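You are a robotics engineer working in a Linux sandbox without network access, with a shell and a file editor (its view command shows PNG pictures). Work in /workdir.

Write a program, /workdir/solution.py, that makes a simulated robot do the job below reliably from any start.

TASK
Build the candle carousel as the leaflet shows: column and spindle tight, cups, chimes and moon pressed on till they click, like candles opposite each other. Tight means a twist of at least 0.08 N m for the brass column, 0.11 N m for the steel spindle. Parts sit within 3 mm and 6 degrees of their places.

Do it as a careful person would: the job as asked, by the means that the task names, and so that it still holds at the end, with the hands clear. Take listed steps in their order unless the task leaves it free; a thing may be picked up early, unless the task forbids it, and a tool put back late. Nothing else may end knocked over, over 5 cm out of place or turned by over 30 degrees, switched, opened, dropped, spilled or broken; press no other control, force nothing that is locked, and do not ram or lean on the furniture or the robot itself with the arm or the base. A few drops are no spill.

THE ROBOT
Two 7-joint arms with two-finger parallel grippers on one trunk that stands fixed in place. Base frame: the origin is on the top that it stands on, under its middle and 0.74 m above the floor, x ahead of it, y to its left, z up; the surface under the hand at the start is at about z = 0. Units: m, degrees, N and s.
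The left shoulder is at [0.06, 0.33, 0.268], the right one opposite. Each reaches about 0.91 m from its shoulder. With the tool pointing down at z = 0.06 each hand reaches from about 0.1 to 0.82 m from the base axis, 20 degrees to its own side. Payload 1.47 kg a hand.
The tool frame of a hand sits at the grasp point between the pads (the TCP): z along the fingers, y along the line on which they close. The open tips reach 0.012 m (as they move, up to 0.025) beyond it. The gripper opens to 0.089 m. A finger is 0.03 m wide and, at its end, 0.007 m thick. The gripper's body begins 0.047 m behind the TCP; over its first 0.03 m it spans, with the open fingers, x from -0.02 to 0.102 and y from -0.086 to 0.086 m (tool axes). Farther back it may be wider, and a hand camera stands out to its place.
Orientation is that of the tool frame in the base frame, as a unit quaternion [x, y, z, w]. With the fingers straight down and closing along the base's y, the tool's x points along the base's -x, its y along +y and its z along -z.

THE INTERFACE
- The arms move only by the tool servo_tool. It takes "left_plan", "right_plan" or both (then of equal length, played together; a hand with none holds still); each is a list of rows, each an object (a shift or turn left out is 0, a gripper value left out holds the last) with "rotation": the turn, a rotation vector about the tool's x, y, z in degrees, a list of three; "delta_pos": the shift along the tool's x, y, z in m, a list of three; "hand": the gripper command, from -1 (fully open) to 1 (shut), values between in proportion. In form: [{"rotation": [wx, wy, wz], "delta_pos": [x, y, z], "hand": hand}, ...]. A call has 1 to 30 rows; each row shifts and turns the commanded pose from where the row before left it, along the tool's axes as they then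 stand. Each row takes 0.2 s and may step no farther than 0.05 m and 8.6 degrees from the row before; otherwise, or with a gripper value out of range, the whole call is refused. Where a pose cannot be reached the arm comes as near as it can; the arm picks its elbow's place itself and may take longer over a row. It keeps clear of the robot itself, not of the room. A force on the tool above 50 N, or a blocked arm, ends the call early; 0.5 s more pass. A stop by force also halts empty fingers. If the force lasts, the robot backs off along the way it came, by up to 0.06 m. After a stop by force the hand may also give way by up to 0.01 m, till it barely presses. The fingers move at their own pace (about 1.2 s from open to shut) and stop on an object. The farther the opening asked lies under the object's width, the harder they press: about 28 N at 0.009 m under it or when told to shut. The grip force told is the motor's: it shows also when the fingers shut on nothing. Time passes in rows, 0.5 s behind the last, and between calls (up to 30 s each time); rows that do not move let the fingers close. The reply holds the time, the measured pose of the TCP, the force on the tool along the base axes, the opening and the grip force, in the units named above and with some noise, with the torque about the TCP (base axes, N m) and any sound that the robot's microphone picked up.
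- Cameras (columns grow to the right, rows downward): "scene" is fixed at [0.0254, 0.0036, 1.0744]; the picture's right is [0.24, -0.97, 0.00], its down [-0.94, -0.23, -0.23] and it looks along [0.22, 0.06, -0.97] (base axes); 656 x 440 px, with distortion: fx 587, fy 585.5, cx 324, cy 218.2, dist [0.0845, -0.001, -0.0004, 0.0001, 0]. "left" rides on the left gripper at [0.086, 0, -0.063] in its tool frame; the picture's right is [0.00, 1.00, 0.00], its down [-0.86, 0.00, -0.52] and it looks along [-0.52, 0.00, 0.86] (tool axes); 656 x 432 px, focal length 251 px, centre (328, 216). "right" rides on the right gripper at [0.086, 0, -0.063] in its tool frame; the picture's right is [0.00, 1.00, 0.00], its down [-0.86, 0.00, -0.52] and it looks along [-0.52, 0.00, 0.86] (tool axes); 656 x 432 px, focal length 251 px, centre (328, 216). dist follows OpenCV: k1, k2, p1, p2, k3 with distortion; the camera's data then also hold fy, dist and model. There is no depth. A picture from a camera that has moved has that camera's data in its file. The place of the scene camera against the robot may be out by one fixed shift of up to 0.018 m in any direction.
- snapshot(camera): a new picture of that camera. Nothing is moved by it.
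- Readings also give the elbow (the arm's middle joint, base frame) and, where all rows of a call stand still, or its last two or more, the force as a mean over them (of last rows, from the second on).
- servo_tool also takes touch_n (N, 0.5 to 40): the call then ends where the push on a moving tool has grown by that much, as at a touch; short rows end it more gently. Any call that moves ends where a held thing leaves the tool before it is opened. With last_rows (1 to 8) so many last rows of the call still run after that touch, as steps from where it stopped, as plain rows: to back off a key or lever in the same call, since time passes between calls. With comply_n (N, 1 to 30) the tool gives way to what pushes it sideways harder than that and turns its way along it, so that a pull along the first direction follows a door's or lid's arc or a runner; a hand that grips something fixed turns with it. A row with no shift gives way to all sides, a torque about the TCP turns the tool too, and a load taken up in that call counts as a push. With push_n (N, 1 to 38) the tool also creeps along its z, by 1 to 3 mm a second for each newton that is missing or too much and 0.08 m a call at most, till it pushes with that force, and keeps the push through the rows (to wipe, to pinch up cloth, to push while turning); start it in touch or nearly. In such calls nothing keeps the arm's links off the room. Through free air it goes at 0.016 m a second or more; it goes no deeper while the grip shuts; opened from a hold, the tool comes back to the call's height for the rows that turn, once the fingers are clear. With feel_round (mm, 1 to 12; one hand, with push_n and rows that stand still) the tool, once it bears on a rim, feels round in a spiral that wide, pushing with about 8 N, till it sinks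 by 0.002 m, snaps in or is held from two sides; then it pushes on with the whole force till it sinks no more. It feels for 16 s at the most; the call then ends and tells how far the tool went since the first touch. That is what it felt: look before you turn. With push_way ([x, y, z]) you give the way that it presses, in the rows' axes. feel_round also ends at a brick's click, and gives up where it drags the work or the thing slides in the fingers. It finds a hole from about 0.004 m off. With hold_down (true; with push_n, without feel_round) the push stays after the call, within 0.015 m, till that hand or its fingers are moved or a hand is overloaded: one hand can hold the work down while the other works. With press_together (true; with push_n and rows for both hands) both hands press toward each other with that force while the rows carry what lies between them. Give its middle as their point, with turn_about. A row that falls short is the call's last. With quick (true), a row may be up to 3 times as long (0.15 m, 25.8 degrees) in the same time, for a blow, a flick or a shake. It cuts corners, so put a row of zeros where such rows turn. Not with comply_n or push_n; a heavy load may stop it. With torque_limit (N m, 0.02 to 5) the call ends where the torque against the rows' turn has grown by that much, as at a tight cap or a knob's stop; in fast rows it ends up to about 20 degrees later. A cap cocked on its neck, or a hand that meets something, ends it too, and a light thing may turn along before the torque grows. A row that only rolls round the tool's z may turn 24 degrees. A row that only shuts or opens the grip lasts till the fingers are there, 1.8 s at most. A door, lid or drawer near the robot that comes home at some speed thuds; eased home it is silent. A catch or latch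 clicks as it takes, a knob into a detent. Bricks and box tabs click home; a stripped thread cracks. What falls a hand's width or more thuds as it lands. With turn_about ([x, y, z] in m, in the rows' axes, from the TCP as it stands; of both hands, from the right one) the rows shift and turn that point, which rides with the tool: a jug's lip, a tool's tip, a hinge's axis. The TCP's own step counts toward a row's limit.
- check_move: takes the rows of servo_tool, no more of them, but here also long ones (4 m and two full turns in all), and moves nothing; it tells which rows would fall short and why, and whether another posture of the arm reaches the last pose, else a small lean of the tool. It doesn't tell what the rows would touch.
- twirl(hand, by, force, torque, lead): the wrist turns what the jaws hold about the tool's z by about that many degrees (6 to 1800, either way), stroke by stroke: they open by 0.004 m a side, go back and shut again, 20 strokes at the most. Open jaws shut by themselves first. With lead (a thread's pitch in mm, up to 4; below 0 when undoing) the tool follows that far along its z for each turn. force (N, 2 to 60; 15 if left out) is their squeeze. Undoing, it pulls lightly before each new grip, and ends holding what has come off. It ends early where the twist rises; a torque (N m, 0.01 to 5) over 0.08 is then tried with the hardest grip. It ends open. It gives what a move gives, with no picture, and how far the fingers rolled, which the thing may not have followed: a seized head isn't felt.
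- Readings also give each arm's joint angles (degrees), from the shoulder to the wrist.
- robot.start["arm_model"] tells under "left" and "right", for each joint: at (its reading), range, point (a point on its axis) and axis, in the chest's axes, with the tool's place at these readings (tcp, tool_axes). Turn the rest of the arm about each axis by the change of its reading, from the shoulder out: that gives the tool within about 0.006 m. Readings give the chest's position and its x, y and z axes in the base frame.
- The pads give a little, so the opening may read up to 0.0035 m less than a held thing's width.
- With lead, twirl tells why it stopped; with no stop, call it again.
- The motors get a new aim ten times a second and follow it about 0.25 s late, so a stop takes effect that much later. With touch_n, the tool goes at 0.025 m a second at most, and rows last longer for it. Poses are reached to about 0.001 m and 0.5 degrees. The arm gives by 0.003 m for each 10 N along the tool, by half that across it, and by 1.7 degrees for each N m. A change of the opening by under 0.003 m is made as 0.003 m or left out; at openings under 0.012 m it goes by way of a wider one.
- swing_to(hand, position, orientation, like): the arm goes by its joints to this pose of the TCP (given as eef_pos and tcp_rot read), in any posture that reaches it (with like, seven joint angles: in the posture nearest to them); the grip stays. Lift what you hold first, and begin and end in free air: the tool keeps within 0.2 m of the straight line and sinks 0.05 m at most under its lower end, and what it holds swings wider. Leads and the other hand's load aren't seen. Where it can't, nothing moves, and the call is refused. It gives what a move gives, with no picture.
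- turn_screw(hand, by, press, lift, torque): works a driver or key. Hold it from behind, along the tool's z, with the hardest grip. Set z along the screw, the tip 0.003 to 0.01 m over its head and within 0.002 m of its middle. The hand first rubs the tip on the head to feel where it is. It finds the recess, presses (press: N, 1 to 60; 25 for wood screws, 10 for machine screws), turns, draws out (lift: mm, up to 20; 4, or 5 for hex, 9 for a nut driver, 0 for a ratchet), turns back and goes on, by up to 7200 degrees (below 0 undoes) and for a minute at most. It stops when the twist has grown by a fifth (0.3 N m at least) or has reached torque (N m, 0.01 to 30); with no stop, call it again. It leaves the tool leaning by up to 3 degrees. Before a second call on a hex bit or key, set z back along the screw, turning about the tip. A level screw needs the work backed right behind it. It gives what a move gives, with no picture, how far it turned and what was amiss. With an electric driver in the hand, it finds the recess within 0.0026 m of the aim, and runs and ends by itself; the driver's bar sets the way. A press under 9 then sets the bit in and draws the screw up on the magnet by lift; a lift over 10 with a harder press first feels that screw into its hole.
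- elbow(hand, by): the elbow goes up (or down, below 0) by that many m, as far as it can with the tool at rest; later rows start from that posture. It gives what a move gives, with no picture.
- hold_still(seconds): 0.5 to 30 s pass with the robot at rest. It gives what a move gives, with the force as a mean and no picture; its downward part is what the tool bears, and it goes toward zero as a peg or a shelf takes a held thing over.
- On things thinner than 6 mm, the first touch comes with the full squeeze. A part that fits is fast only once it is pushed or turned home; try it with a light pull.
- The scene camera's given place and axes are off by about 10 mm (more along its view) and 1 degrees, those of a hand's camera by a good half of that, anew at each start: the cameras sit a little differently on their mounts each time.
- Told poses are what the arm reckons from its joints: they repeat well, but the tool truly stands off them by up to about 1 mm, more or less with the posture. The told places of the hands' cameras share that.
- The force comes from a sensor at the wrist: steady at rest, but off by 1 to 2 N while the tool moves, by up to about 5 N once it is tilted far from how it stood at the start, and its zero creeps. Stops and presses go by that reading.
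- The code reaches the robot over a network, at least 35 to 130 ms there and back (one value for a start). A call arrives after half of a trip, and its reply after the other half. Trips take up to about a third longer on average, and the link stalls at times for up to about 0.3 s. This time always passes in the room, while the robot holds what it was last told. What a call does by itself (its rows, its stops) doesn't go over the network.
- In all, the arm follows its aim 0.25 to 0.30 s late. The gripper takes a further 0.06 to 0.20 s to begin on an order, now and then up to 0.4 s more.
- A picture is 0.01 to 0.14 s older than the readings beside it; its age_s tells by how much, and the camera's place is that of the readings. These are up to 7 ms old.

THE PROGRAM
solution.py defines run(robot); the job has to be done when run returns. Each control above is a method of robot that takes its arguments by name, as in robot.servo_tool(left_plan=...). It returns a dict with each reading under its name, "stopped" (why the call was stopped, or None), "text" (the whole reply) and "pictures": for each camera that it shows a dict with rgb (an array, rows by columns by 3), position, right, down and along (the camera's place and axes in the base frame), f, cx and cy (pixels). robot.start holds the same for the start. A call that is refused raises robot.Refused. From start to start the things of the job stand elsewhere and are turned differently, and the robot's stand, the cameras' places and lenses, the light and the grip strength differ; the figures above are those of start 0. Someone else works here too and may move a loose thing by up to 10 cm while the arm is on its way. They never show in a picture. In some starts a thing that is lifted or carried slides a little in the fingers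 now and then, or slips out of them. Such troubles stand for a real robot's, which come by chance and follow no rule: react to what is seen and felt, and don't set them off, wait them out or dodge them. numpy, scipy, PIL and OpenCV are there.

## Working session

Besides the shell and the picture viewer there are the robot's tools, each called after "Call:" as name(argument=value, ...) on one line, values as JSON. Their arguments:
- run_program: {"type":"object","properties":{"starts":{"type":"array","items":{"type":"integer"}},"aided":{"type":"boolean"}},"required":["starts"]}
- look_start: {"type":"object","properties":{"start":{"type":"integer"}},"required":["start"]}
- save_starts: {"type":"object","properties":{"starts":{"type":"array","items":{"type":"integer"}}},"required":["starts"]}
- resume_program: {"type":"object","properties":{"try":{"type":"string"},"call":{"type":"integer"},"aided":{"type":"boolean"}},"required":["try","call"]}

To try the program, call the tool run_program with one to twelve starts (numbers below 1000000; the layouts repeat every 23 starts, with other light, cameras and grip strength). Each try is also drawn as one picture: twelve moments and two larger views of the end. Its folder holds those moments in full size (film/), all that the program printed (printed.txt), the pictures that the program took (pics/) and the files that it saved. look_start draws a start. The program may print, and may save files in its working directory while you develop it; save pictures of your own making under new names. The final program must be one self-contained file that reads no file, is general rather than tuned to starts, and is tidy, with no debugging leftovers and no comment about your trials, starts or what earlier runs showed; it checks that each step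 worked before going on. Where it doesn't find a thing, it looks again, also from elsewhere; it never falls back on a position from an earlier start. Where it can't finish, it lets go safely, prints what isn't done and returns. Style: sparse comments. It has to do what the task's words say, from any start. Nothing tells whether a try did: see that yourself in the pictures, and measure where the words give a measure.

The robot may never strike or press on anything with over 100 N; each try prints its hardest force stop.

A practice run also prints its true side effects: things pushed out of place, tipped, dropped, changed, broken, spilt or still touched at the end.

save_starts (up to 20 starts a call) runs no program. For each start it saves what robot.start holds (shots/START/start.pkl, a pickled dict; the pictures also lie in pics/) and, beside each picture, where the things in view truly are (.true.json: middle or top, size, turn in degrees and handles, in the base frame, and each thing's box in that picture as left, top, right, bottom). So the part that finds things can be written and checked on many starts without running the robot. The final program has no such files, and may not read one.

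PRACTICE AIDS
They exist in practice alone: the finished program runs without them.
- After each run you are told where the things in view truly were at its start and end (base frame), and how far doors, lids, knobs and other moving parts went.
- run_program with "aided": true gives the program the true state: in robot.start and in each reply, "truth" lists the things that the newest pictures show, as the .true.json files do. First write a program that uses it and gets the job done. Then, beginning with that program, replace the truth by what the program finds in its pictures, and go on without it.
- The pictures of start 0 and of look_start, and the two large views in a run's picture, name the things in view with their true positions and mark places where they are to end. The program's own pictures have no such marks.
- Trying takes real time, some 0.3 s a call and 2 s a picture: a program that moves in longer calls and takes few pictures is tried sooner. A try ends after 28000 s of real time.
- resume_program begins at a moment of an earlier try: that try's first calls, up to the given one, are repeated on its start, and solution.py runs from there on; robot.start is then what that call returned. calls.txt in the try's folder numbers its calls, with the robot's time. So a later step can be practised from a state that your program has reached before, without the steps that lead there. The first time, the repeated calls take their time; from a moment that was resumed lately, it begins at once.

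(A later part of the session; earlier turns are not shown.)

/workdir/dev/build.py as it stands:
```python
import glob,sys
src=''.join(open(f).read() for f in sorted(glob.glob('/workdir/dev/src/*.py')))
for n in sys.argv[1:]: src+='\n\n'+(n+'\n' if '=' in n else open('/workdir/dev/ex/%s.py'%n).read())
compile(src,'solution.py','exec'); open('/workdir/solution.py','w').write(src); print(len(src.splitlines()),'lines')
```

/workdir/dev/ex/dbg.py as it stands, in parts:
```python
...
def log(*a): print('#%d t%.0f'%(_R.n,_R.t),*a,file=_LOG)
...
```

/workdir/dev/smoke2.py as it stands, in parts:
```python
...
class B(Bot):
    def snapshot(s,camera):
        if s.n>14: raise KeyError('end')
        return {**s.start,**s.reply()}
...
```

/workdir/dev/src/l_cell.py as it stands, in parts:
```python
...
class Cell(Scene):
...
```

```bash
cd /workdir && cat > dev/ex/spy.py <<'EOF'
STOP='cup'
Cell.mind_bar=lambda s,h,p:None
_call=Cell.call; _ON=[None]; _YS=[]
def _spy(s,name,**kw):
    r=_call(s,name,**kw); h=_ON[0]
    if h and name!='snapshot' and kw.get(h+'_plan'):
        t=_R.r.snapshot(camera=h).get('truth') or []
        b=[x for x in t if 'bar' in x['name']]; bs=[x for x in t if 'base' in x['name']]; sp=[x for x in t if 'spindle' in x['name']]
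        log('SPY bar',b[0]['yaw'] if b else '?',b[0]['centre'] if b else '',b[0]['tilt'] if b else '','base',bs[0]['yaw'] if bs else '?','spindle',(sp[0]['centre'],sp[0]['yaw']) if sp else '')
    return r
Cell.call=_spy
_ins=Cell.insert
def _i(s,hand,*a):
    if hand.held.kind=='spindle': _ON[0]=hand.name
    return _ins(s,hand,*a)
Cell.insert=_i
EOF
python3 dev/build.py pk dbg spy && grep -n "KINDS = \|ORDER\|def unfitted" -A12 dev/src/c_parts.py dev/src/i_scene.py | head -80; cat dev/src/j_grasp.py | head -60
```

```text
2635 lines
dev/src/c_parts.py:72:KINDS = {"hub": ("brass", 1, None), "cup": ("brass", 4, None), "column": ("brass", 1, 10), "moon": ("brass", 1, None),
dev/src/c_parts.py-73-         "chime": ("copper", 2, None), "purple candle": ("purple", 2, 14), "bar": ("black", 1, None),
dev/src/c_parts.py-74-         "vane": ("pale", 5, -1.5), "white candle": ("pale", 2, 14), "spindle": ("dull pale", 1, 10)}
dev/src/c_parts.py-75-
dev/src/c_parts.py-76-
dev/src/c_parts.py-77-def knuckle_angle(opening):
dev/src/c_parts.py-78-    return np.arccos((opening / 2 - 0.009) / 0.055) - np.arctan2(42.04, 35.46)
dev/src/c_parts.py-79-
dev/src/c_parts.py-80-
dev/src/c_parts.py-81-def tip_of(opening):
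dev/src/c_parts.py-82-    """How far the finger tips reach beyond the TCP."""
dev/src/c_parts.py-83-    a = knuckle_angle(opening)
dev/src/c_parts.py-84-    return 0.012 + 0.03546 * np.sin(a) + 0.04204 * (np.cos(a) - 1)
--
dev/src/i_scene.py:64:    def unfitted(self):
dev/src/i_scene.py-65-        return [kind for kind in JOINTS for _ in range(KINDS[kind][1] - len(self.fitted(kind)))]
dev/src/i_scene.py-66-
dev/src/i_scene.py-67-    def carousel(self):
dev/src/i_scene.py-68-        return [part for part in self.parts if part.host or part is self.base]
dev/src/i_scene.py-69-
dev/src/i_scene.py-70-    def level(self):
dev/src/i_scene.py-71-        """The height that no loose part reaches, wherever it is put."""
dev/src/i_scene.py-72-        return 0.018 + max([0.05] + [2 * shape_of(kind).middle[2] for kind in self.unfitted()])
dev/src/i_scene.py-73-
dev/src/i_scene.py-74-    def top(self):
dev/src/i_scene.py-75-        return max(part.skin()[:, 2].max() for part in self.carousel())
dev/src/i_scene.py-76-


# ---------------------------------------------------------------- how parts are held and joined (sizes in mm)

# A part goes on its host at a level, at a radius and at one of the bearings, turned by any multiple of yaw.
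# It first meets the host at the height clear over its seat, and has entered once it is lower than mouth.
Joint = collections.namedtuple("Joint", "host level radius bearings yaw clear mouth click torque", defaults=(False, 0))
JOINTS = {
    "column": Joint("base", 14, 0, [0], 30, 10.6, 6.5, torque=0.08),
    "bar": Joint("column", 75, 0, [1.5], 90, 23.5, 10),  # Tightening the spindle drags it back by about that much.
    "spindle": Joint("column", 88.8, 0, [0], 30, 9.7, 7.6, torque=0.11),
    "chime": Joint("bar", 7.2, 41, [0, 180], 15, 11, 7, click=True),
    "cup": Joint("base", 14, 58, [45, 135, 225, 315], 15, 9.5, 6, click=True),
    "purple candle": Joint("cup", 13, 0, [0], 15, 14.5, 11),
    "white candle": Joint("cup", 13, 0, [0], 15, 14.5, 11),
    "hub": Joint("spindle", 55.4, 0, [0], 30, 17, 12.5),
    "vane": Joint("hub", 20.7, 18.8, [0, 72, 144, 216, 288], 360, 12.5, 10),
    "moon": Joint("hub", 21.7, 0, [0], 20, 11.6, 7, click=True),
}
HUB_PIVOT = np.array([0, 0, 0.0177])

# Where the fingers can close on a part: the middle, the axis (r for any radius), the width, and how far past
# the middle the tips may reach.
PINCHES = {
    "column": [((0, 0, z), "r", 17.7, (2, 5)) for z in (12, 28, 55)],
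    "bar": [((0, 0, 6.7), "z", 13.5, (2, 6)), ((0, 0, 9), "y", 17.6, (0, 5)),
            *(((x, 0, 3.4), axis, width, (0, 2.4)) for x in (-24, 24) for axis, width in (("y", 11.2), ("z", 6.7))),
            *(((x, 0, z), axis, width, (0, 2.4)) for x in (-41, 41)
              for z, axis, width in ((3.4, "y", 11.2), (13, "x", 4.8), (8.85, "z", 17.7)))],
    "spindle": [((0, 0, z), "r", 16.1, (2, 5)) for z in (8, 25)],
    "chime": [((0, 0, 22), "r", 12.3, (2, 4.5)), ((0, 0, 2), "r", 33.5, (1, 5))],
    "cup": [((0, 0, z), "r", width, (2, 4.5)) for z, width in ((21, 19.2), (5.5, 16.9), (12, 32))],
    "candle": [((0, 0, z), "r", 12.8, (2, 4.5)) for z in (20, 45, 75)],
    "hub": [((0, 0, 28), "r", 6, (2, 4.5)), ((0, 0, 5), "r", 51.8, (2, 6))],
    "vane": [*(((x, 0, 6.75), "blade", 1.4, (-8, -4, 1)) for x in (42, 56)), ((8, 0, 6.5), "z", 13, (0, 2)),
             ((0, 0, -8.5), "x", 5.6, (1, 4)), ((0, 0, -8.5), "y", 5.8, (1, 4)), ((5.2, 0, 11), "x", 15.8, (1.8,)),
             ((5, 0, 7), "y", 5.8, (1, 4))],
    "moon": [((0, 0, 7), "r", 13.7, (2, 4.5)), ((-7, 0, 33), "y", 3.5, (0, 6))],
}

# The grasps in which a part can be fitted: middle, axis and width, the tool's lean, offset and depth, and a cost.
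HOLDS = {
    "column": [((0, 0, 62), "r", 17.7, 0, 0, 11, 0)],
    "bar": [*(((0, 0, 7.5), "y", 17.6, lean, offset, depth, cost) for lean, offset, depth, cost in
              ((0, 0, 5.5, 0), (0, 9, 5.5, 0.3), (0, -9, 5.5, 0.3), (20, -4, 2, 0.6), (-20, 4, 2, 0.6))),
            *(((x, 0, 4), "y", 11.2, 0, 0, 2.8, 1) for x in (27, -27))],
    "spindle": [((0, 0, 29), "r", 16.1, 0, 0, 11, 0)],
    "chime": [((0, 0, 22), "r", 12.3, 0, 0, 5.6, 0)],
    "cup": [((0, 0, 21), "r", 19.2, 0, 5, 6.9, 0), ((0, 0, 21), "r", 19.2, 0, 9, 6.9, 0.7)],
    "candle": [((0, 0, 83), "r", 12.8, 0, 0, 11, 0)],
    "hub": [((0, 0, 28), "r", 6, 0, 0, 5.4, 0)],
    "vane": [((5, 0, 9), "y", 5.8, 30, -10.6, 4.4, 0), ((5, 0, 9), "y", 5.8, -27, 2.9, 1.2, 0),
             *(((5.2, 0, 11), "x", 15.8, -28, offset, 1.8, 2) for offset in (0, 9, -9))],
    "moon": [((-7, 0, 30), "y", 3.5, 0, 7, 13.4, 0)],
}
CLOSING = {"x": [turn(EZ, 90)], "y": [np.eye(4)], "z": [turn(EX, 90)], "blade": [turn(EX, 118)],
           "r": [turn(EZ, a) for a in range(0, 360, 15)]}


class Grasp:
```

Call:
run_program(starts=[71,73], aided=true)

```text
start 71: the program ran to its end; ended at 319 s after 187 calls; force stops 0; side effects: none; picture: runs/039_start71/film.png
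truly, at the start (base frame, m): carousel base middle [0.335, -0.08, 0.013], turned 13.0 degrees; purple spell candle middle [0.244, 0.282, 0.054], turned -87.0 degrees; white spell candle middle [0.314, 0.285, 0.054], turned -87.0 degrees; purple spell candle middle [0.384, 0.289, 0.054], turned -87.0 degrees; white spell candle middle [0.454, 0.292, 0.054], turned -87.0 degrees; bell bar middle [0.197, -0.24, 0.01], turned 64.0 degrees; rotor hub middle [0.402, -0.253, 0.035], turned 66.0 degrees; rotor vane middle [0.302, -0.423, 0.02], turned -90.0 degrees; rotor vane middle [0.36, -0.423, 0.02], turned -90.0 degrees; rotor vane middle [0.418, -0.423, 0.02], turned -90.0 degrees; rotor vane middle [0.476, -0.423, 0.02], turned -90.0 degrees; candle cup middle [0.248, 0.207, 0.032], turned -87.0 degrees; candle cup middle [0.318, 0.21, 0.032], turned -87.0 degrees; candle cup middle [0.388, 0.214, 0.032], turned -87.0 degrees; candle cup middle [0.458, 0.217, 0.032], turned -87.0 degrees; brass column middle [0.427, 0.136, 0.058], turned -87.0 degrees
truly, at the end (base frame, m): carousel base middle [0.335, -0.08, 0.013], turned 13.0 degrees; purple spell candle middle [0.244, 0.282, 0.054], turned -87.0 degrees; white spell candle middle [0.314, 0.285, 0.054], turned -87.0 degrees; purple spell candle middle [0.384, 0.289, 0.054], turned -87.0 degrees; white spell candle middle [0.454, 0.292, 0.054], turned -87.0 degrees; bell bar middle [0.197, -0.24, 0.01], turned 64.0 degrees; rotor hub middle [0.402, -0.253, 0.035], turned 66.0 degrees; rotor vane middle [0.102, -0.488, 0.01], turned -114.0 degrees; rotor vane middle [0.302, -0.423, 0.02], turned -90.0 degrees; rotor vane middle [0.476, -0.423, 0.02], turned -90.0 degrees; candle cup middle [0.248, 0.207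, 0.032], turned -87.0 degrees; candle cup middle [0.318, 0.21, 0.032], turned -87.0 degrees; candle cup middle [0.388, 0.214, 0.032], turned -87.0 degrees; candle cup middle [0.458, 0.217, 0.032], turned -87.0 degrees; brass column middle [0.335, -0.08, 0.064], turned -89.0 degrees; steel spindle middle [0.317, 0.13, 0.044], turned -87.0 degrees
Trouble: the right hand fell short of its aim.
Trouble: the right hand fell short of its aim.
Trouble: the right hand fell short of its aim.
Trouble: the right hand fell short of its aim.
Trouble: the right hand fell short of its aim.
Trouble: the right hand fell short of its aim.
Trouble: the right hand fell short of its aim.
Trouble: the right hand fell short of its aim.
Trouble: the right hand fell short of its aim.
Trouble: the right hand fell short of its aim.
Trouble: the right hand fell short of its aim.
Trouble: the right hand fell short of its aim.
Trouble: the right hand fell short of its aim.
Not done: a bar isn't fitted; a spindle isn't fitted; a chime isn't fitted; a chime isn't fitted; a cup isn't fitted; a cup isn't fitted; a cup isn't fitted; a cup isn't fitted; a purple candle isn't fitted; a purple candle isn't fitted; a white candle isn't fitted; a white candle isn't fitted; a hub isn't fitted; a vane isn't fitted; a vane isn't fitted; a vane isn't fitted; a vane isn't fitted; a vane isn't fitted; a moon isn't fitted; the hands aren't clear, as the right hand fell short of its aim.
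end: unfitted 19 calls 187 t 319 wall 363 cpu 41

start 73: the program ran to its end; ended at 668 s after 445 calls; force stops 0; side effects: none; picture: runs/039_start73/film.png
truly, at the start (base frame, m): carousel base middle [0.295, 0.047, 0.013], turned 4.0 degrees; white spell candle middle [0.275, 0.416, 0.054], turned -90.0 degrees; purple spell candle middle [0.345, 0.416, 0.054], turned -90.0 degrees; white spell candle middle [0.415, 0.416, 0.054], turned -90.0 degrees; bell bar middle [0.135, -0.083, 0.02], turned -42.0 degrees; rotor hub middle [0.355, -0.134, 0.035], turned -90.0 degrees; rotor vane middle [0.018, -0.204, 0.01], turned 161.0 degrees; rotor vane middle [0.252, -0.273, 0.02], turned -90.0 degrees; rotor vane middle [0.31, -0.273, 0.02], turned -90.0 degrees; rotor vane middle [0.368, -0.273, 0.02], turned -90.0 degrees; rotor vane middle [0.455, -0.267, 0.014], turned -144.0 degrees; candle cup middle [0.205, 0.341, 0.032], turned -90.0 degrees; candle cup middle [0.275, 0.341, 0.032], turned -90.0 degrees; candle cup middle [0.345, 0.341, 0.032], turned -90.0 degrees; candle cup middle [0.415, 0.341, 0.032], turned -90.0 degrees; brass column middle [0.38, 0.261, 0.058], turned -90.0 degrees
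truly, at the end (base frame, m): carousel base middle [0.294, 0.047, 0.013], turned 4.0 degrees; purple spell candle middle [0.205, 0.416, 0.054], turned -90.0 degrees; white spell candle middle [0.275, 0.416, 0.054], turned -90.0 degrees; purple spell candle middle [0.345, 0.416, 0.054], turned -90.0 degrees; bell bar middle [0.295, 0.047, 0.099], turned -176.0 degrees; rotor hub middle [0.355, -0.134, 0.035], turned -90.0 degrees; rotor vane middle [0.018, -0.204, 0.01], turned 161.0 degrees; rotor vane middle [0.252, -0.273, 0.02], turned -90.0 degrees; rotor vane middle [0.31, -0.273, 0.02], turned -90.0 degrees; rotor vane middle [0.368, -0.273, 0.02], turned -90.0 degrees; rotor vane middle [0.455, -0.267, 0.014], turned -144.0 degrees; candle cup middle [0.205, 0.341, 0.032], turned -90.0 degrees; candle cup middle [0.275, 0.341, 0.032], turned -90.0 degrees; candle cup middle [0.345, 0.341, 0.032], turned -90.0 degrees; candle cup middle [0.415, 0.341, 0.032], turned -90.0 degrees; brass column middle [0.294, 0.047, 0.064], turned -110.0 degrees
ERR ZeroDivisionError('division by zero') [('run', 2615), ('run', 2463), ('build', 2451), ('advance', 2443), ('<lambda>', 2606)]
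end: unfitted 15 calls 370 t 668 wall 944 cpu 64
```

```bash
cd /workdir && grep -n "SPY" runs/039_start73/log.txt | cut -c1-200 | head -100; echo; grep -n "fell short" runs/039_start71/log.txt | head -3
```

```text
304:#199 t384 SPY bar -175.0 [0.295, 0.047, 0.099] 0 base 4.0 spindle 
306:#200 t386 SPY bar -175.0 [0.295, 0.047, 0.099] 0 base 4.0 spindle 
312:#203 t392 SPY bar -175.0 [0.295, 0.047, 0.099] 0 base 4.0 spindle 
314:#204 t398 SPY bar 4.0 [0.294, 0.047, 0.099] 0 base 4.0 spindle 
316:#205 t399 SPY bar 4.0 [0.294, 0.047, 0.099] 0 base 4.0 spindle 
318:#206 t406 SPY bar 4.0 [0.294, 0.047, 0.099] 0 base 4.0 spindle 
320:#207 t408 SPY bar 4.0 [0.294, 0.047, 0.099] 0 base 4.0 spindle 
322:#208 t410 SPY bar 4.0 [0.294, 0.047, 0.099] 0 base 4.0 spindle 
324:#209 t411 SPY bar 4.0 [0.294, 0.047, 0.099] 0 base 4.0 spindle 
326:#210 t412 SPY bar 4.0 [0.294, 0.047, 0.099] 0 base 4.0 spindle 
329:#211 t414 SPY bar 4.0 [0.294, 0.047, 0.099] 0 base 4.0 spindle 
332:#212 t415 SPY bar 4.0 [0.294, 0.047, 0.099] 0 base 4.0 spindle 
334:#213 t418 SPY bar 4.0 [0.294, 0.047, 0.099] 0 base 4.0 spindle 
336:#214 t420 SPY bar 4.0 [0.294, 0.047, 0.099] 0 base 4.0 spindle 
338:#215 t424 SPY bar -4.0 [0.294, 0.047, 0.099] 0 base 4.0 spindle 
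340:#216 t425 SPY bar -4.0 [0.294, 0.047, 0.099] 0 base 4.0 spindle 
342:#217 t426 SPY bar -4.0 [0.294, 0.047, 0.099] 0 base 4.0 spindle 
344:#218 t428 SPY bar -4.0 [0.294, 0.047, 0.099] 0 base 4.0 spindle 
346:#219 t432 SPY bar -4.0 [0.294, 0.047, 0.099] 0 base 4.0 spindle 
348:#220 t433 SPY bar -4.0 [0.294, 0.047, 0.099] 0 base 4.0 spindle 
350:#221 t438 SPY bar -10.0 [0.294, 0.047, 0.099] 0 base 4.0 spindle 
352:#222 t439 SPY bar -10.0 [0.294, 0.047, 0.099] 0 base 4.0 spindle 
354:#223 t441 SPY bar -10.0 [0.294, 0.047, 0.099] 0 base 4.0 spindle 
356:#224 t442 SPY bar -10.0 [0.294, 0.047, 0.099] 0 base 4.0 spindle 
358:#225 t446 SPY bar -10.0 [0.294, 0.047, 0.099] 0 base 4.0 spindle 
360:#226 t448 SPY bar -10.0 [0.294, 0.047, 0.099] 0 base 4.0 spindle 
362:#227 t452 SPY bar -15.0 [0.294, 0.047, 0.099] 0 base 4.0 spindle 
364:#228 t453 SPY bar -15.0 [0.294, 0.047, 0.099] 0 base 4.0 spindle 
366:#229 t455 SPY bar -15.0 [0.294, 0.047, 0.099] 0 base 4.0 spindle 
368:#230 t456 SPY bar -15.0 [0.294, 0.047, 0.099] 0 base 4.0 spindle 
370:#231 t460 SPY bar -15.0 [0.294, 0.047, 0.099] 0 base 4.0 spindle 
372:#232 t462 SPY bar -15.0 [0.294, 0.047, 0.099] 0 base 4.0 spindle 
374:#233 t467 SPY bar -20.0 [0.294, 0.047, 0.099] 0 base 4.0 spindle 
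376:#234 t468 SPY bar -20.0 [0.294, 0.047, 0.099] 0 base 4.0 spindle 
378:#235 t470 SPY bar -20.0 [0.294, 0.047, 0.099] 0 base 4.0 spindle 
380:#236 t471 SPY bar -20.0 [0.294, 0.047, 0.099] 0 base 4.0 spindle 
382:#237 t475 SPY bar -20.0 [0.294, 0.047, 0.099] 0 base 4.0 spindle 
384:#238 t477 SPY bar -20.0 [0.294, 0.047, 0.099] 0 base 4.0 spindle 
386:#239 t481 SPY bar -27.0 [0.294, 0.047, 0.099] 0 base 4.0 spindle 
388:#240 t482 SPY bar -27.0 [0.294, 0.047, 0.099] 0 base 4.0 spindle 
390:#241 t484 SPY bar -27.0 [0.294, 0.047, 0.099] 0 base 4.0 spindle 
392:#242 t485 SPY bar -27.0 [0.294, 0.047, 0.099] 0 base 4.0 spindle 
394:#243 t489 SPY bar -27.0 [0.294, 0.047, 0.099] 0 base 4.0 spindle 
396:#244 t490 SPY bar -27.0 [0.294, 0.047, 0.099] 0 base 4.0 spindle 
398:#245 t495 SPY bar -32.0 [0.294, 0.047, 0.099] 0 base 4.0 spindle 
400:#246 t497 SPY bar -32.0 [0.294, 0.047, 0.099] 0 base 4.0 spindle 
402:#247 t498 SPY bar -32.0 [0.294, 0.047, 0.099] 0 base 4.0 spindle 
404:#248 t500 SPY bar -32.0 [0.294, 0.047, 0.099] 0 base 4.0 spindle 
406:#249 t503 SPY bar -32.0 [0.294, 0.047, 0.099] 0 base 4.0 spindle 
408:#250 t505 SPY bar -32.0 [0.294, 0.047, 0.099] 0 base 4.0 spindle 
410:#251 t509 SPY bar -43.0 [0.294, 0.047, 0.099] 0 base 4.0 spindle 
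412:#252 t510 SPY bar -46.0 [0.294, 0.047, 0.099] 0 base 4.0 spindle 
414:#253 t512 SPY bar -49.0 [0.294, 0.047, 0.099] 0 base 4.0 spindle 
416:#254 t513 SPY bar -49.0 [0.294, 0.047, 0.099] 0 base 4.0 spindle 
418:#255 t517 SPY bar -49.0 [0.294, 0.047, 0.099] 0 base 4.0 spindle 
420:#256 t519 SPY bar -49.0 [0.294, 0.047, 0.099] 0 base 4.0 spindle 
422:#257 t521 SPY bar -176.0 [0.295, 0.047, 0.099] 0 base 4.0 spindle 
424:#258 t522 SPY bar -176.0 [0.295, 0.047, 0.099] 0 base 4.0 spindle 
426:#259 t524 SPY bar -176.0 [0.295, 0.047, 0.099] 0 base 4.0 spindle 
428:#260 t525 SPY bar -176.0 [0.295, 0.047, 0.099] 0 base 4.0 spindle 
430:#261 t527 SPY bar -176.0 [0.295, 0.047, 0.099] 0 base 4.0 spindle 
432:#262 t528 SPY bar -176.0 [0.295, 0.047, 0.099] 0 base 4.0 spindle 
434:#263 t530 SPY bar -176.0 [0.295, 0.047, 0.099] 0 base 4.0 spindle 
436:#264 t531 SPY bar -176.0 [0.295, 0.047, 0.099] 0 base 4.0 spindle 
438:#265 t532 SPY bar -176.0 [0.295, 0.047, 0.099] 0 base 4.0 spindle 
440:#266 t534 SPY bar -176.0 [0.295, 0.047, 0.099] 0 base 4.0 spindle 
443:#268 t535 SPY bar -176.0 [0.295, 0.047, 0.099] 0 base 4.0 spindle 
484:#294 t571 SPY bar -176.0 [0.295, 0.047, 0.099] 0 base 4.0 spindle 
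516:#319 t601 SPY bar -176.0 [0.295, 0.047, 0.099] 0 base 4.0 spindle 
556:#344 t636 SPY bar -176.0 [0.295, 0.047, 0.099] 0 base 4.0 spindle 
586:#367 t663 SPY bar -176.0 [0.295, 0.047, 0.099] 0 base 4.0 spindle 

219:#155 t282 < pick TROUBLE the right hand fell short of its aim
220:#155 t282 < fetch TROUBLE the right hand fell short of its aim
221:#155 t282 PRINT Trouble: the right hand fell short of its aim.
```

```bash
cd /workdir && cat dev/src/g_hand.py
```

```text
# ---------------------------------------------------------------- the hands

CAMERA_TURN = Rotation.from_euler("zy", [90, -31.15], degrees=True).as_matrix()
CAMERA_PLACE = {"left": (0.0862, 0, -0.0639), "right": (0.0862, 0, -0.0617)}
WIDE = 0.0887


class Trouble(Exception):
    """A step that didn't work."""


class Hand:
    """T is the tool as the joints tell it, aim as it is commanded; sag leads from T to where it truly hangs."""

    def __init__(self, cell, name, model):
        self.cell, self.name, self.side = cell, name, 1 if name == "left" else -1
        self.arm = Arm(model, shift(*cell.robot.start["chest position"]))
        self.camera, self.mount = frame(CAMERA_TURN, CAMERA_PLACE[name]), Pose()
        self.held = self.grip = self.grasp = self.aim = None
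        self.trail, self.shunned = [], []
        self.sag, self.zero, self.ceiling, self.backing = np.eye(4), np.zeros(3), 0.0, 0.0

    @property
    def other(self):
        return self.cell.hands[OTHER[self.name]]

    @property
    def tool(self):
        return self.T @ self.sag

    def read(self, reply):
        def reading(what):
            return np.array(reply[f"{self.name}_{what}"])

        self.q, self.opening = reading("joint angles"), float(reading("opening"))
        self.T = frame(Rotation.from_quat(reading("tcp_rot")).as_matrix(), reading("eef_pos"))
        self.moment = reading("moment")
        self.force = np.array(reply.get(f"{self.name}_mean force", reading("contact_force")))
        if self.aim is None or apart(self.aim, self.T)[0] > 0.005 + 0.0008 * norm(self.force):
            self.aim = self.T
        if self.held:
            self.held.T = self.tool @ self.grip

    def gripper(self):
        return Body(gripper_shape(round(self.opening / MM)), self.tool)

    def load(self):
        return self.held and Body(self.held.shape, self.grip)

    def row_to(self, T):
        """One row, as finely as the arm takes it."""
        step = untwist(inv(self.aim) @ T)
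        by, about = step[:3].round(4), np.degrees(step[3:]).round(1)
        self.aim = self.aim @ twist(np.r_[by, np.radians(about)])
        return {"delta_pos": by.tolist(), "rotation": about.tolist()}

    def servo(self, poses, rest=0, **options):
        """Commands the poses one after the other; tells whether a limit among the options ended that."""
        poses = poses + [None] * rest
        for i in range(0, len(poses), 30):
            start = self.aim
            rows = [{} if T is None else self.row_to(T) for T in poses[i:i + 30]]
            end = self.aim
            reply = self.cell.call("servo_tool", **{f"{self.name}_plan": rows}, **options)
            stopped = reply["stopped"]
            if "out of reach" in reply["text"] and not stopped and apart(end, self.T)[0] > 0.003:
                self.aim = self.T
                self.shunned.append(self.q)
                raise Trouble(f"the {self.name} hand fell short of its aim")
            if stopped and "row's line" in stopped:
                course, gone = end[:3, 3] - start[:3, 3], self.T[:3, 3] - start[:3, 3]
                self.aim = between(start, end, gone @ course / (course @ course + 1e-12))
            elif stopped:
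                self.aim = self.T
            if stopped and "asked" not in stopped:
                raise Trouble(f"the {self.name} hand was stopped: {stopped}")
            if stopped:
                return True
        return False

    def line(self, target, step=0.04, **options):
        return self.servo(steps(self.aim, target @ inv(self.sag), step, 8), **options)

    def move(self, by, **options):
        return self.line(moved(self.aim @ self.sag, by), **options)

    def roll(self, degrees, lead=0.0, **options):
        turns = np.linspace(0, degrees, int(abs(degrees) / 23.8) + 2)[1:]
        return self.servo([self.aim @ turn(EZ, a) @ shift(0, 0, lead * a / 360) for a in turns], **options)

    def free_roll(self, way):
        """How far the tool can roll in one of the two ways."""
        rising = way * self.arm.axes[6] @ self.arm.tool[:3, 2] > 0
        room = (self.arm.high[6] - self.q[6] if rising else self.q[6] - self.arm.low[6]) - 25
        space = Space(self, skip=[p for p in self.cell.parts if norm(p.T[:2, 3] - self.T[:2, 3]) < 0.01])
        blocked = [a - 15 for a in np.arange(15, room + 15, 15) if space.tool(self.T @ turn(EZ, way * a), self.opening) < 0]
        return way * max(0, min([room, *blocked]))

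    def jaws(self, opening):
        if abs(opening - self.opening) > 0.002 or not opening:
            command = float(np.clip(1 - 2 * opening / WIDE, -1, 1))
            self.cell.call("servo_tool", **{f"{self.name}_plan": [{"hand": command}]})

    def close_on(self, part, grasp):
        self.zero = self.force
        self.jaws(0)
        if not -0.003 < self.opening - grasp.width < 0.002:
            width = self.opening
            self.cell.misses.append(Part(part.kind, part.T, part.shape))
            self.jaws(max(grasp.wide, width + 0.008))
            raise Trouble(f"the fingers closed to {width / MM:.0f} mm, not on the {part.kind}")
        grip = inv(self.tool) @ part.T @ grasp.T @ grasp.grip
        self.grip = shift(y=-apply(grip, grasp.centre)[1]) @ grip
        self.held, self.grasp, part.shape = part, grasp, shape_of(part.kind)

    def let_go(self):
        self.held = None
        self.jaws(self.grasp.loose)

    def lift(self, height, pivot=None):
        """Lifts the part gently. One that stands in a hole is first set upright about the pivot, and rocked if it binds."""
        start, tilts = self.tool, [np.eye(4)] * 2
        if pivot is not None:
            rocks = [turn(EX, 0)] + [turn(axis, a) for axis in (EX, EY) for a in (2, -2)]
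            tilts = [shift(*pivot) @ rock @ aligning(self.held.T[:3, 2], EZ) @ shift(*-pivot) for rock in rocks]
        for tilt in tilts:
            if max(apart(tilt @ start, self.tool) / np.array([MM, 0.8])) > 1:
                self.line(tilt @ start, step=0.003, rest=2)
            if not self.move(height * EZ, step=0.002, rest=2, touch_n=4.5) and self.force[2] > self.zero[2] - 3.5:
                return
        self.line(start, rest=2)
        kind = self.held.kind
        self.let_go()
        raise Trouble(f"the {kind} is caught")

    def shove(self, goal, most):
        """Presses down in small steps, giving way sideways, until it clicks, is past the goal or has that force."""
        for _ in range(24):
            force, miss = self.force - self.zero, goal[:3, 3] - self.tool[:3, 3]
            if self.cell.clicked or force[2] > most or miss[2] > (0.005 if most > 20 else -0.0004):
                break
            aside = 0.14 * MM * force + 0.5 * (miss - miss.clip(-0.5 * MM, 0.5 * MM))
            self.move((*aside[:2], -0.0018 if most > 20 else -0.0012), rest=2)
        self.line(moved(self.tool, 0.0003 * EZ), step=0.005, rest=2)

    def tug(self):
        """Tells by a light pull whether the held part is fast."""
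        start = self.tool[2, 3]
        for _ in range(12):
            self.move(MM * EZ, rest=2)
            if (pull := self.zero[2] - self.force[2]) > 2.5:
                self.move(-0.3 * MM * pull * EZ)
                return True
            if self.tool[2, 3] > start + 0.0035:
                break
        return False

    def swing(self, q):
        self.aim, self.sag = self.arm.pose(q)[0], np.eye(4)
        try:
            reply = self.cell.call("swing_to", hand=self.name, position=self.aim[:3, 3].tolist(), like=q.tolist(),
                                   orientation=Rotation.from_matrix(self.aim[:3, :3]).as_quat().tolist())
        except self.cell.robot.Refused:
            self.aim = self.T
            return False
        if reply["stopped"]:
            self.aim = self.T
            raise Trouble(f"the {self.name} hand was stopped: {reply['stopped']}")
        return True

    def glide(self, goal):
        """Joint-wise straight to the goal, in as many swings as keep the tool near its chords."""
        path = self.arm.pose(np.linspace(self.q, goal, 13))[:, :3, 3]
        bulge = norm(np.cross(path - path[0], unit(path[-1] - path[0] + 1e-6))).max()
        sag = min(path[0, 2], path[-1, 2]) - path[:, 2].min()
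        if bulge < 0.16 and sag < 0.035 and self.swing(goal):
            return np.abs(goal - self.q).max() < 20
        stops = self.q + np.outer((0.5, 0.4, 0.6, 0.3, 0.7), goal - self.q)
        stop = stops[self.arm.plainness(stops).argmax()]
        return np.abs(goal - self.q).max() > 12 and self.glide(stop) and self.glide(goal)

    def withdraw(self):
        """Backs out of where the fingers are and rises to the height from which the hand came down."""
        backing, self.backing = self.backing, 0.0
        if backing:
            self.move(-backing * self.T[:3, 2], step=0.015)
        if self.ceiling > self.T[2, 3] + 0.003:
            self.move((self.ceiling - self.T[2, 3]) * EZ, step=0.025 if self.held else 0.035)
        self.ceiling = 0.0

    def travel(self, way, effort=300):
        """Goes to the top of the way, above all loose things; tells whether it got there."""
        self.withdraw()
        space = Space(self, extra=[slab((-300, 900), (-900, 900), (0, self.cell.level() / MM - 12))])
        near = LOADED_BOUNDS if self.held else EMPTY_BOUNDS
        for first, bounds in [(0, near), (3, near), (0, near)] + [(0, NO_BOUNDS)] * 2 * (effort > 50):
            goals = way.postures[first:first + 3]
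            route = len(goals) and space.route(goals, self.opening, self.load(), bounds, effort)
            if route:
                self.trail = [self.q, *route]
                arrived = all(self.glide(q) for q in route)
                distance, turned = apart(way.poses[0], self.T)
                if arrived or distance < 0.004 and turned < 2 and len(space.tracks(self.q[None], way.poses)[0]):
                    self.ceiling = way.poses[0][2, 3]
                    return True
        return False

    def follow(self, way):
        if not (way and self.travel(way)):
            raise Trouble(f"the {self.name} hand found no free way")

    def park(self, busy=None):
        """Goes aside; farther, where it can, if the other hand is to be busy at a point on this side."""
        self.withdraw()
        spots = [(0.3, 0.32, 0.3), (0.2, 0.68, 0.3), (0.52, 0.33, 0.44), (0.22, 0.34, 0.27)]
        if farther := busy is not None and busy[1] * self.side > 0.1:
            spots = [spots[2]] if busy[0] < 0.3 else [spots[1], spots[3]]
        places = [moved(pointing(-yaw * self.side), (x, y * self.side, z)) for x, y, z in spots for yaw in (30, -30, 90, 0)]
        if any(apart(T, self.T)[0] < 0.01 for T in places):
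            return
        space = Space(self)
        ways = filter(None, (space.way([T], self.opening, self.load()) for T in places))
        if not any(self.travel(way) for way in itertools.islice(ways, 4)) and not farther:
            raise Trouble(f"the {self.name} hand found no way aside")

    def facing(self, point, distance, attitude):
        """The tool's pose in which the camera sees the point clear of the fingers."""
        camera = attitude @ self.camera
        return moved(attitude, point - distance * camera[:3, :3] @ unit((0, -0.24, 1)) - camera[:3, 3])

    def snap(self):
        view = View(self.cell.call("snapshot", camera=self.name)["pictures"][self.name], self.mount)
        self.sag = inv(self.T) @ view.told @ inv(self.camera)
        place = shift(0, self.opening / 2, tip_of(self.opening))
        view.fingers = [Body(shape_of("finger"), self.tool @ turn(EZ, a) @ place) for a in (0, 180)]
        view.gripper = Body(gripper_shape(round(self.opening / MM), camera=False), self.tool)
        view.screens = [self.other.gripper()]
        view.screens += [Body(Balls(h.arm.balls(h.q)[0], BALL_RADIUS)) for h in (self, self.other)]
        if self.held:
            self.held.T = self.tool @ self.grip
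        return view

    def calibrate(self, view):
        """Finds where the camera sits on the hand from the dark outline of the fingers."""
        lines = []
        for finger in view.fingers:
            index, trust = view.contour(finger, most=140)
            lines.append(view.lines(finger, index[(trust == 1) & (finger.shape.at[index, 2] > -0.025)]))
        local, _, normal = map(np.vstack, zip(*lines))
        guesses = np.array(list(itertools.product(np.arange(-0.022, 0.023, 0.002), repeat=3)))
        uv, light = view.pixels(local - guesses[:, None]), np.log(view.rgb.mean(2) + 8)
        contrast = np.clip(view.sample(uv + 4 * normal, light) - view.sample(uv - 4 * normal, light), 0, 0.7)
        self.mount.T = self.mount.T @ shift(*guesses[contrast.mean(1).argmax()])
        fit([(view, finger) for finger in view.fingers], {self.mount: doubt(6, 0.7)}, reaches=(6, 4, 3, 2, 1.5))
```

```bash
cd /workdir && sed -n 200,240p runs/039_start71/log.txt | cut -c1-420; echo ......; sed -n 298,345p runs/039_start73/log.txt | cut -c1-250; echo; sed -n 405,425p runs/039_start73/log.txt | cut -c1-250
```

```text
#140 t258 > fetch bar
#140 t258 > inspect bar
#141 t261   . swing l [299.8 319.7 300.4] F [-0.1 -0.1 -0.1] Mz 0.00 o 28.1 q [-10 -49   8 144   6  85 145] off 2
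#142 t262   . swing r [ 225.8 -221.3  137. ] F [0.  0.1 0.4] Mz 0.00 o 88.8 q [  2 -65  34 172  32  71 157] off 0
#143 t263   . servo r [ 225.8 -221.6  107.9] F [-0.1  0.   0. ] Mz 0.00 o 88.8 q [  5 -60  36 176  34  64 158]
#144 t263   . snap right
#145 t264   . servo r [ 226.  -221.6  136.6] F [0.3 0.1 0.3] Mz 0.00 o 88.8 q [  4 -64  32 173  31  70 158]
#146 t266   . swing r [ 300.3 -320.9  300.1] F [0.  0.4 0.2] Mz 0.00 o 88.8 q [ -5 -48   5 144   4  85 147] off 0
#147 t269   . swing r [ 220.5 -267.   144.3] F [0.1 0.1 0.3] Mz 0.01 o 88.8 q [ -6 -30  -5 162  22  81  30] off 0
#148 t270   . servo r [ 219.8 -267.6  106.7] F [-0.1  0.3  0.2] Mz 0.02 o 88.8 q [ -6 -24  -5 165  23  73  26]
#149 t270   . snap right
#149 t270 < inspect 2 views m0.81 -> [197.5 -239.7 -0.2] y-115.7 t0.0 m0.76 moved [0.2 -0.0 -1.3 | -1.4 0.1 0.1] TRUE d[ 0.5  0.3 -1.4] y64.0 t0 
#149 t270 > pick right bar
#150 t271   . servo r [ 219.9 -267.2  144.2] F [0.  0.2 0.3] Mz 0.02 o 88.8 q [ -6 -30  -5 162  22  81  30]
#151 t273   . servo r [ 220.  -267.3  144.2] F [0.1 0.1 0.1] Mz 0.00 o 21.3 q [ -6 -30  -5 162  22  81  30]
#152 t276   . swing r [ 300.1 -319.9  300.4] F [0.1 0.4 0.2] Mz 0.00 o 21.3 q [ -5 -48   5 144   4  85 148] off 0
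#153 t278   . swing r [ 443.9 -150.   409.7] F [-0.1  1.5 -0.7] Mz -0.14 o 21.3 q [ 28 -44  -9 150  66  28  88] off 1
#154 t281   . swing r [ 185.5 -264.4  151.8] F [0.1 0.2 0.2] Mz 0.01 o 21.3 q [ 75 -37 -29 159 159 -56  -2] off 2
#155 t282   . servo r [ 185.7 -264.6   87.9] F [0.  0.1 0.4] Mz 0.01 o 21.3 q [ 76 -27 -35 164 157 -41  -2] !! right hand out of reach, approached as far as the arm can: row 3 (row 3: the arm would meet the robot's body; short by 0.032 m and 0.0 degrees)
#155 t282 < pick TROUBLE the right hand fell short of its aim
#155 t282 < fetch TROUBLE the right hand fell short of its aim
#155 t282 PRINT Trouble: the right hand fell short of its aim.
#155 t282 > recover
#156 t283   . servo r [ 185.2 -264.9  151.9] F [0.1 0.  0. ] Mz 0.00 o 21.3 q [ 74 -37 -29 159 159 -56  -2]
#157 t286   . swing r [ 445.1 -151.5  408.4] F [-0.3  1.5 -0.5] Mz -0.18 o 21.3 q [ 28 -44  -9 150  65  28  89] off 1
#158 t288   . swing r [ 299.2 -320.8  299.5] F [0.2 0.1 0.2] Mz 0.00 o 21.3 q [ -6 -49   5 144   4  85 148] off 1
#158 t288 > search
#158 t288 < search [] 
#158 t288 > fetch bar
#158 t288 > inspect bar
#159 t289   . swing r [ 217.7 -210.8  150.1] F [0.1 0.2 0. ] Mz 0.00 o 21.3 q [  7 -65  31 171  29  73 139] off 1
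#160 t290   . servo r [ 216.8 -211.1  106.7] F [-0.1  0.   0.1] Mz 0.01 o 21.3 q [  9 -60  36 176  35  64 139]
#161 t290   . snap right
#162 t291   . servo r [ 217.1 -211.3  150. ] F [0.  0.2 0.2] Mz 0.00 o 21.3 q [  7 -66  31 171  29  74 138]
#163 t293   . swing r [ 299.3 -321.2  300. ] F [-0.1  0.1  0.2] Mz 0.00 o 21.3 q [ -6 -49   5 144   4  85 148] off 0
#164 t296   . swing r [ 217.6 -269.5  154.3] F [0.  0.3 0.1] Mz 0.02 o 21.3 q [-15 -34   0 163  24  84  30] off 0
#165 t297   . servo r [ 217.5 -269.8  105.7] F [0.  0.3 0.3] Mz 0.02 o 21.3 q [-14 -26   1 166  27  73  26]
#166 t297   . snap right
#166 t297 < inspect 2 views m0.76 -> [197.2 -239.7 -0.5] y-115.5 t0.6 m0.75 moved [0.1 -0.2 -0.3 | -0.6 -0.1 0.1] TRUE d[ 0.3  0.3 -1.6] y64.0 t0 
#166 t297 > pick right bar
#167 t298   . servo r [ 217.  -269.4  154.5] F [0.  0.3 0.1] Mz 0.02 o 21.3 q [-15 -34   0 163  24  84  30]
......
#198 t383 > follow_slide left
#198 t383 < follow_slide 2 views slid [0.1 -0.1 0.3 | -0.1 -0.3 0.1] 
#198 t383 > measure left column
#198 t383 < measure 0.82 slid [0.3 1.3 -0.7 | 0.9 -0.4 0.1] host [295.4 47.4 13.4] y3.6 t0.1 0.89 
#198 t383 > insert left column
#199 t384   . servo l [294.9  46.7 158.3] F [-0.  -0.3 -0.4] Mz 0.00 o 15.6 q [ 36 -15  14 144   6  50 -86]
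#199 t384 SPY bar -175.0 [0.295, 0.047, 0.099] 0 base 4.0 spindle 
#200 t386   . servo l [294.8  46.8 152.2] F [-0.2 -0.4  0.3] Mz 0.01 o 15.6 q [ 36 -14  14 144   6  49 -86] !! stopped in row 6 (left hand): TOUCH; 
#200 t386 SPY bar -175.0 [0.295, 0.047, 0.099] 0 base 4.0 spindle 
#200 t386 < insert True left [-0.   0.1  6.5] 
#200 t386 > bites left
#201 t387   . servo r [295.2 -69.  203.2] F [ 0.6  0.1 -0.4] Mz 0.09 o 25.7 q [ 17 -28  -2 168  87  64  43]
#202 t390   . swing r [ 299.7 -320.5  300.2] F [ 0.2 -0.3 -0.2] Mz 0.00 o 25.7 q [ -6 -49   5 144   4  85 148] off 1
#203 t392   . servo l [294.7  46.8 152.2] F [ 0.5 -1.  -2.3] Mz 0.01 o 15.6 q [ 36 -14  14 145   6  49 -86]
#203 t392 SPY bar -175.0 [0.295, 0.047, 0.099] 0 base 4.0 spindle 
#204 t398   . servo l [294.8  47.7 153.7] F [-0.4 -2.7 -0.2] Mz 0.00 o 15.6 q [  1 -20  48 143  18  53 141]
#204 t398 SPY bar 4.0 [0.294, 0.047, 0.099] 0 base 4.0 spindle 
#205 t399   . servo l [294.8  47.7 153. ] F [ 0.1 -2.8 -0.2] Mz 0.00 o 15.6 q [  1 -19  48 143  18  52 141]
#205 t399 SPY bar 4.0 [0.294, 0.047, 0.099] 0 base 4.0 spindle 
#206 t406   . servo l [294.7  46.6 152. ] F [-0.2  0.2  0. ] Mz 0.00 o 15.6 q [ 38 -14  12 144   5  49 -98]
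#206 t406 SPY bar 4.0 [0.294, 0.047, 0.099] 0 base 4.0 spindle 
#207 t408   . servo l [294.5  46.9 151.9] F [ 1.6 -2.4 -0.7] Mz 0.02 o 15.6 q [  43  -13    7  144    3   50 -139]
#207 t408 SPY bar 4.0 [0.294, 0.047, 0.099] 0 base 4.0 spindle 
#208 t410   . servo l [294.5  46.9 151.9] F [ 1.2 -1.5 -2.3] Mz -0.01 o 15.6 q [  43  -13    7  144    3   50 -138]
#208 t410 SPY bar 4.0 [0.294, 0.047, 0.099] 0 base 4.0 spindle 
#209 t411   . servo l [294.5  46.9 151.9] F [ 1.3 -1.6 -5.4] Mz -0.01 o 15.6 q [  43  -13    7  144    3   50 -138]
#209 t411 SPY bar 4.0 [0.294, 0.047, 0.099] 0 base 4.0 spindle 
#210 t412   . servo l [294.5  46.9 151.9] F [ 1.  -1.8 -2.1] Mz -0.01 o 15.6 q [  43  -13    7  144    3   50 -138]
#210 t412 SPY bar 4.0 [0.294, 0.047, 0.099] 0 base 4.0 spindle 
#210 t412 < bites True 
#211 t414   . servo l [294.6  46.9 151.9] F [ 0.3 -0.7 -0.2] Mz 0.01 o 24.7 q [  43  -13    7  144    3   50 -138]
#211 t414 SPY bar 4.0 [0.294, 0.047, 0.099] 0 base 4.0 spindle 
#211 t414 > screw left spindle
#212 t415   . servo l [295.1  47.4 151.9] F [ 0.1 -0.1  0. ] Mz -0.01 o 24.7 q [  43  -14    7  145    3   49 -138]
#212 t415 SPY bar 4.0 [0.294, 0.047, 0.099] 0 base 4.0 spindle 
#213 t418   . servo l [294.6  47.6 152.4] F [ 0.2 -0.2  0.1] Mz 0.01 o 24.7 q [  4 -19  45 144  17  51 138]
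#213 t418 SPY bar 4.0 [0.294, 0.047, 0.099] 0 base 4.0 spindle 
#214 t420   . servo l [294.6  47.9 152.3] F [-0.1 -0.4  0.3] Mz -0.01 o 15.6 q [  4 -19  45 144  17  51 138]
#214 t420 SPY bar 4.0 [0.294, 0.047, 0.099] 0 base 4.0 spindle 
#215 t424   . servo l [293.9  46.7 151.7] F [-2.  -1.4  0.7] Mz -0.01 o 15.6 q [  42  -14    9  145    3   49 -118]
#215 t424 SPY bar -4.0 [0.294, 0.047, 0.099] 0 base 4.0 spindle 
#216 t425   . servo l [293.9  46.7 151.7] F [-2.6 -1.6  0.9] Mz 0.00 o 15.6 q [  42  -14    8  145    3   49 -122]
#216 t425 SPY bar -4.0 [0.294, 0.047, 0.099] 0 base 4.0 spindle 
#217 t426   . servo l [294.   46.8 151.6] F [-2.7 -1.7  0.7] Mz 0.01 o 15.6 q [  42  -14    8  145    3   49 -124]
#217 t426 SPY bar -4.0 [0.294, 0.047, 0.099] 0 base 4.0 spindle 
#218 t428   . servo l [294.7  47.4 151.4] F [-1.1 -1.   0.5] Mz 0.01 o 25.7 q [  42  -14    8  145    2   49 -124]
#218 t428 SPY bar -4.0 [0.294, 0.047, 0.099] 0 base 4.0 spindle 
#219 t432   . servo l [295.1  47.9 151.1] F [ 0.2 -0.2  0.1] Mz 0.00 o 25.7 q [  4 -19  46 144  18  51 138]

#249 t503   . servo l [294.9  47.6 148.5] F [ 0.2 -0.3 -0.1] Mz 0.00 o 25.7 q [  7 -18  42 144  16  50 139]
#249 t503 SPY bar -32.0 [0.294, 0.047, 0.099] 0 base 4.0 spindle 
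#250 t505   . servo l [294.6  47.5 148.5] F [-0.5 -0.5  0.2] Mz 0.02 o 16.1 q [  7 -18  42 144  16  50 139]
#250 t505 SPY bar -32.0 [0.294, 0.047, 0.099] 0 base 4.0 spindle 
#251 t509   . servo l [293.9  46.9 147.5] F [-2.2 -1.9  0.8] Mz 0.01 o 16.1 q [  42  -13    8  145    3   48 -120]
#251 t509 SPY bar -43.0 [0.294, 0.047, 0.099] 0 base 4.0 spindle 
#252 t510   . servo l [293.9  46.9 147.5] F [-2.2 -2.2  0.7] Mz 0.02 o 16.1 q [  43  -13    7  145    2   48 -122]
#252 t510 SPY bar -46.0 [0.294, 0.047, 0.099] 0 base 4.0 spindle 
#253 t512   . servo l [293.9  47.  147.5] F [-1.8 -1.8  0.6] Mz 0.01 o 16.1 q [  43  -13    7  145    2   48 -126]
#253 t512 SPY bar -49.0 [0.294, 0.047, 0.099] 0 base 4.0 spindle 
#254 t513   . servo l [295.1  47.5 147.4] F [-0.2 -0.8  0.3] Mz 0.01 o 25.9 q [  43  -13    7  145    2   48 -125]
#254 t513 SPY bar -49.0 [0.294, 0.047, 0.099] 0 base 4.0 spindle 
#255 t517   . servo l [295.1  47.5 147.5] F [ 0.5 -0.2  0.2] Mz 0.00 o 25.9 q [  8 -18  42 144  16  50 140]
#255 t517 SPY bar -49.0 [0.294, 0.047, 0.099] 0 base 4.0 spindle 
#256 t519   . servo l [294.8  47.4 147.4] F [-0.3 -0.5  0.4] Mz 0.00 o 16.1 q [  8 -18  42 144  16  50 140]
#256 t519 SPY bar -49.0 [0.294, 0.047, 0.099] 0 base 4.0 spindle 
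#257 t521   . servo l [294.8  46.8 147.2] F [-0.6 -0.3  0.5] Mz -0.01 o 16.1 q [ 26 -14  24 145   8  48  19] !! stopped in row 7 (left hand): the torque grew by the amount asked; =
#257 t521 SPY bar -176.0 [0.295, 0.047, 0.099] 0 base 4.0 spindle 
#258 t522   . servo l [294.7  46.8 147.2] F [-0.3 -0.3  0.3] Mz 0.02 o 16.1 q [ 26 -14  24 145   8  48  16]
#258 t522 SPY bar -176.0 [0.295, 0.047, 0.099] 0 base 4.0 spindle 
#259 t524   . servo l [294.7  46.8 147.2] F [-0.1 -0.4  0.3] Mz 0.06 o 16.1 q [ 26 -14  24 145   8  48  13]
```

```bash
cd /workdir && ls dev/keep/logs | tail -30; ls runs | tail -30; tail -5 runs/039_start71/calls.txt | cut -c1-300
```

```text
034_45.txt
034_47.txt
034_48.txt
034_51.txt
035_start56.txt
035_start57.txt
035_start58.txt
035_start59.txt
035_start60.txt
035_start61.txt
035_start62.txt
035_start66.txt
035_start70.txt
035_start74.txt
035_start89.txt
035_start97.txt
036_start105.txt
036_start112.txt
036_start120.txt
036_start63.txt
036_start64.txt
036_start65.txt
036_start67.txt
036_start68.txt
036_start69.txt
036_start71.txt
036_start72.txt
036_start82.txt
035_start57
035_start58
035_start59
035_start60
035_start61
035_start62
035_start66
035_start70
035_start74
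035_start89
035_start97
036_start105
036_start112
036_start120
036_start63
036_start64
036_start65
036_start67
036_start68
036_start69
036_start71
036_start72
036_start82
037_start120
038_start143
038_start73
038_start75
038_start76
039_start71
039_start73
183 316.1 s servo_tool
184 316.9 s servo_tool
185 317.7 s servo_tool
186 318.5 s servo_tool
187 319.3 s servo_tool
```

```bash
cd /workdir && grep -n "fetch bar" -A28 runs/036_start71/log.txt | cut -c1-260 | head -60; echo; grep -n "insert . column\|insert left column\|insert right column" runs/036_start71/log.txt; 
```

```text
194:#134 t252 > fetch bar
195-#134 t252 > inspect bar
196-#135 t254   . swing l [299.3 320.2 300.4] F [-0.2  0.2 -0.3] Mz 0.00 o 28.1 q [ -6 -49   5 144   4  85 148] off 1
197-#136 t256   . swing r [ 226.3 -220.9  137.6] F [0.2 0.3 0.1] Mz 0.01 o 88.8 q [  2 -65  34 172  32  71 156] off 0
198-#137 t257   . servo r [ 225.5 -221.   107.9] F [0.1 0.2 0.3] Mz 0.01 o 88.8 q [  5 -60  36 176  35  64 157]
199-#138 t257   . snap right
200-#139 t258   . servo r [ 225.7 -221.6  137.1] F [0.1 0.  0.1] Mz 0.00 o 88.8 q [  4 -64  32 173  31  71 157]
201-#140 t259   . swing r [ 299.7 -320.3  300.5] F [0.2 0.1 0.4] Mz 0.00 o 88.8 q [ -5 -49   5 144   4  85 148] off 0
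202-#141 t262   . swing r [ 219.7 -266.7  144.3] F [0.  0.3 0. ] Mz 0.03 o 88.8 q [ -6 -30  -5 162  22  81  30] off 0
203-#142 t263   . servo r [ 219.8 -267.4  107. ] F [-0.1  0.1  0.4] Mz 0.01 o 88.8 q [ -6 -23  -5 164  23  73  26]
204-#143 t263   . snap right
205-#143 t263 < inspect 2 views m0.81 -> [197.4 -240.2 0.1] y-115.7 t0.9 m0.79 moved [0.6 0.3 -0.9 | -1.7 0.4 -0.1] TRUE d[ 0.5 -0.2 -1. ] y64.0 t0 
206-#143 t263 > pick right bar
207-#144 t264   . servo r [ 220.1 -267.4  144.1] F [-0.1  0.   0.1] Mz 0.00 o 88.8 q [ -7 -30  -5 162  22  81  30]
208-#145 t266   . servo r [ 220.4 -266.9  144. ] F [0.1 0.1 0.1] Mz 0.01 o 21.3 q [ -6 -30  -5 162  22  81  30]
209-#146 t269   . swing r [ 300.3 -320.4  300.1] F [0.2 0.2 0.2] Mz 0.01 o 21.3 q [ -5 -49   5 144   4  85 147] off 0
210-#147 t271   . swing r [ 447.5 -155.3  410.8] F [ 0.1  1.5 -0.7] Mz -0.14 o 21.3 q [ 26 -44  -9 150  66  29  87] off 1
211-#148 t274   . swing r [ 186.2 -265.   151.4] F [0.1 0.1 0.2] Mz 0.00 o 21.3 q [ 74 -37 -30 159 160 -56  -3] off 1
212-#149 t275   . servo r [ 186.3 -264.4   56. ] F [0.2 0.2 0.5] Mz 0.01 o 21.3 q [ 79 -19 -42 165 158 -32  -6]
213-#150 t275   . snap right
214-#150 t275 > approach right bar
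215-#151 t276   . servo r [ 185.5 -264.6   51.4] F [0.  0.1 0.2] Mz 0.00 o 21.3 q [ 80 -17 -41 165 158 -30  -5]
216-#152 t278   . servo r [ 185.8 -264.7   26.5] F [-0.1  0.2  0.4] Mz 0.01 o 21.3 q [ 85 -10 -49 165 162 -22 -12]
217-#153 t279   . servo r [ 185.8 -264.7   26.5] F [-0.1  0.2  0.5] Mz 0.00 o 11.9 q [ 85 -10 -49 165 162 -22 -12]
218-#153 t279 > lift right
219-#154 t282   . servo r [ 185.8 -264.8   41.1] F [ 0.1  0.  -0.5] Mz 0.00 o 11.9 q [ 81 -14 -44 166 159 -27  -7]
220-#155 t284   . servo r [ 185.1 -264.7  152.5] F [ 0.1  0.3 -0.6] Mz 0.00 o 11.9 q [ 95 -47 -40 161 149 -63  17]
221-#155 t284 < pick grasp [27.  0.  4.] w11.2 fam (5, -1) lean 1 
222-#155 t284 < fetch right 

248:#167 t298 > insert right column
303:#202 t355 > insert left column
```

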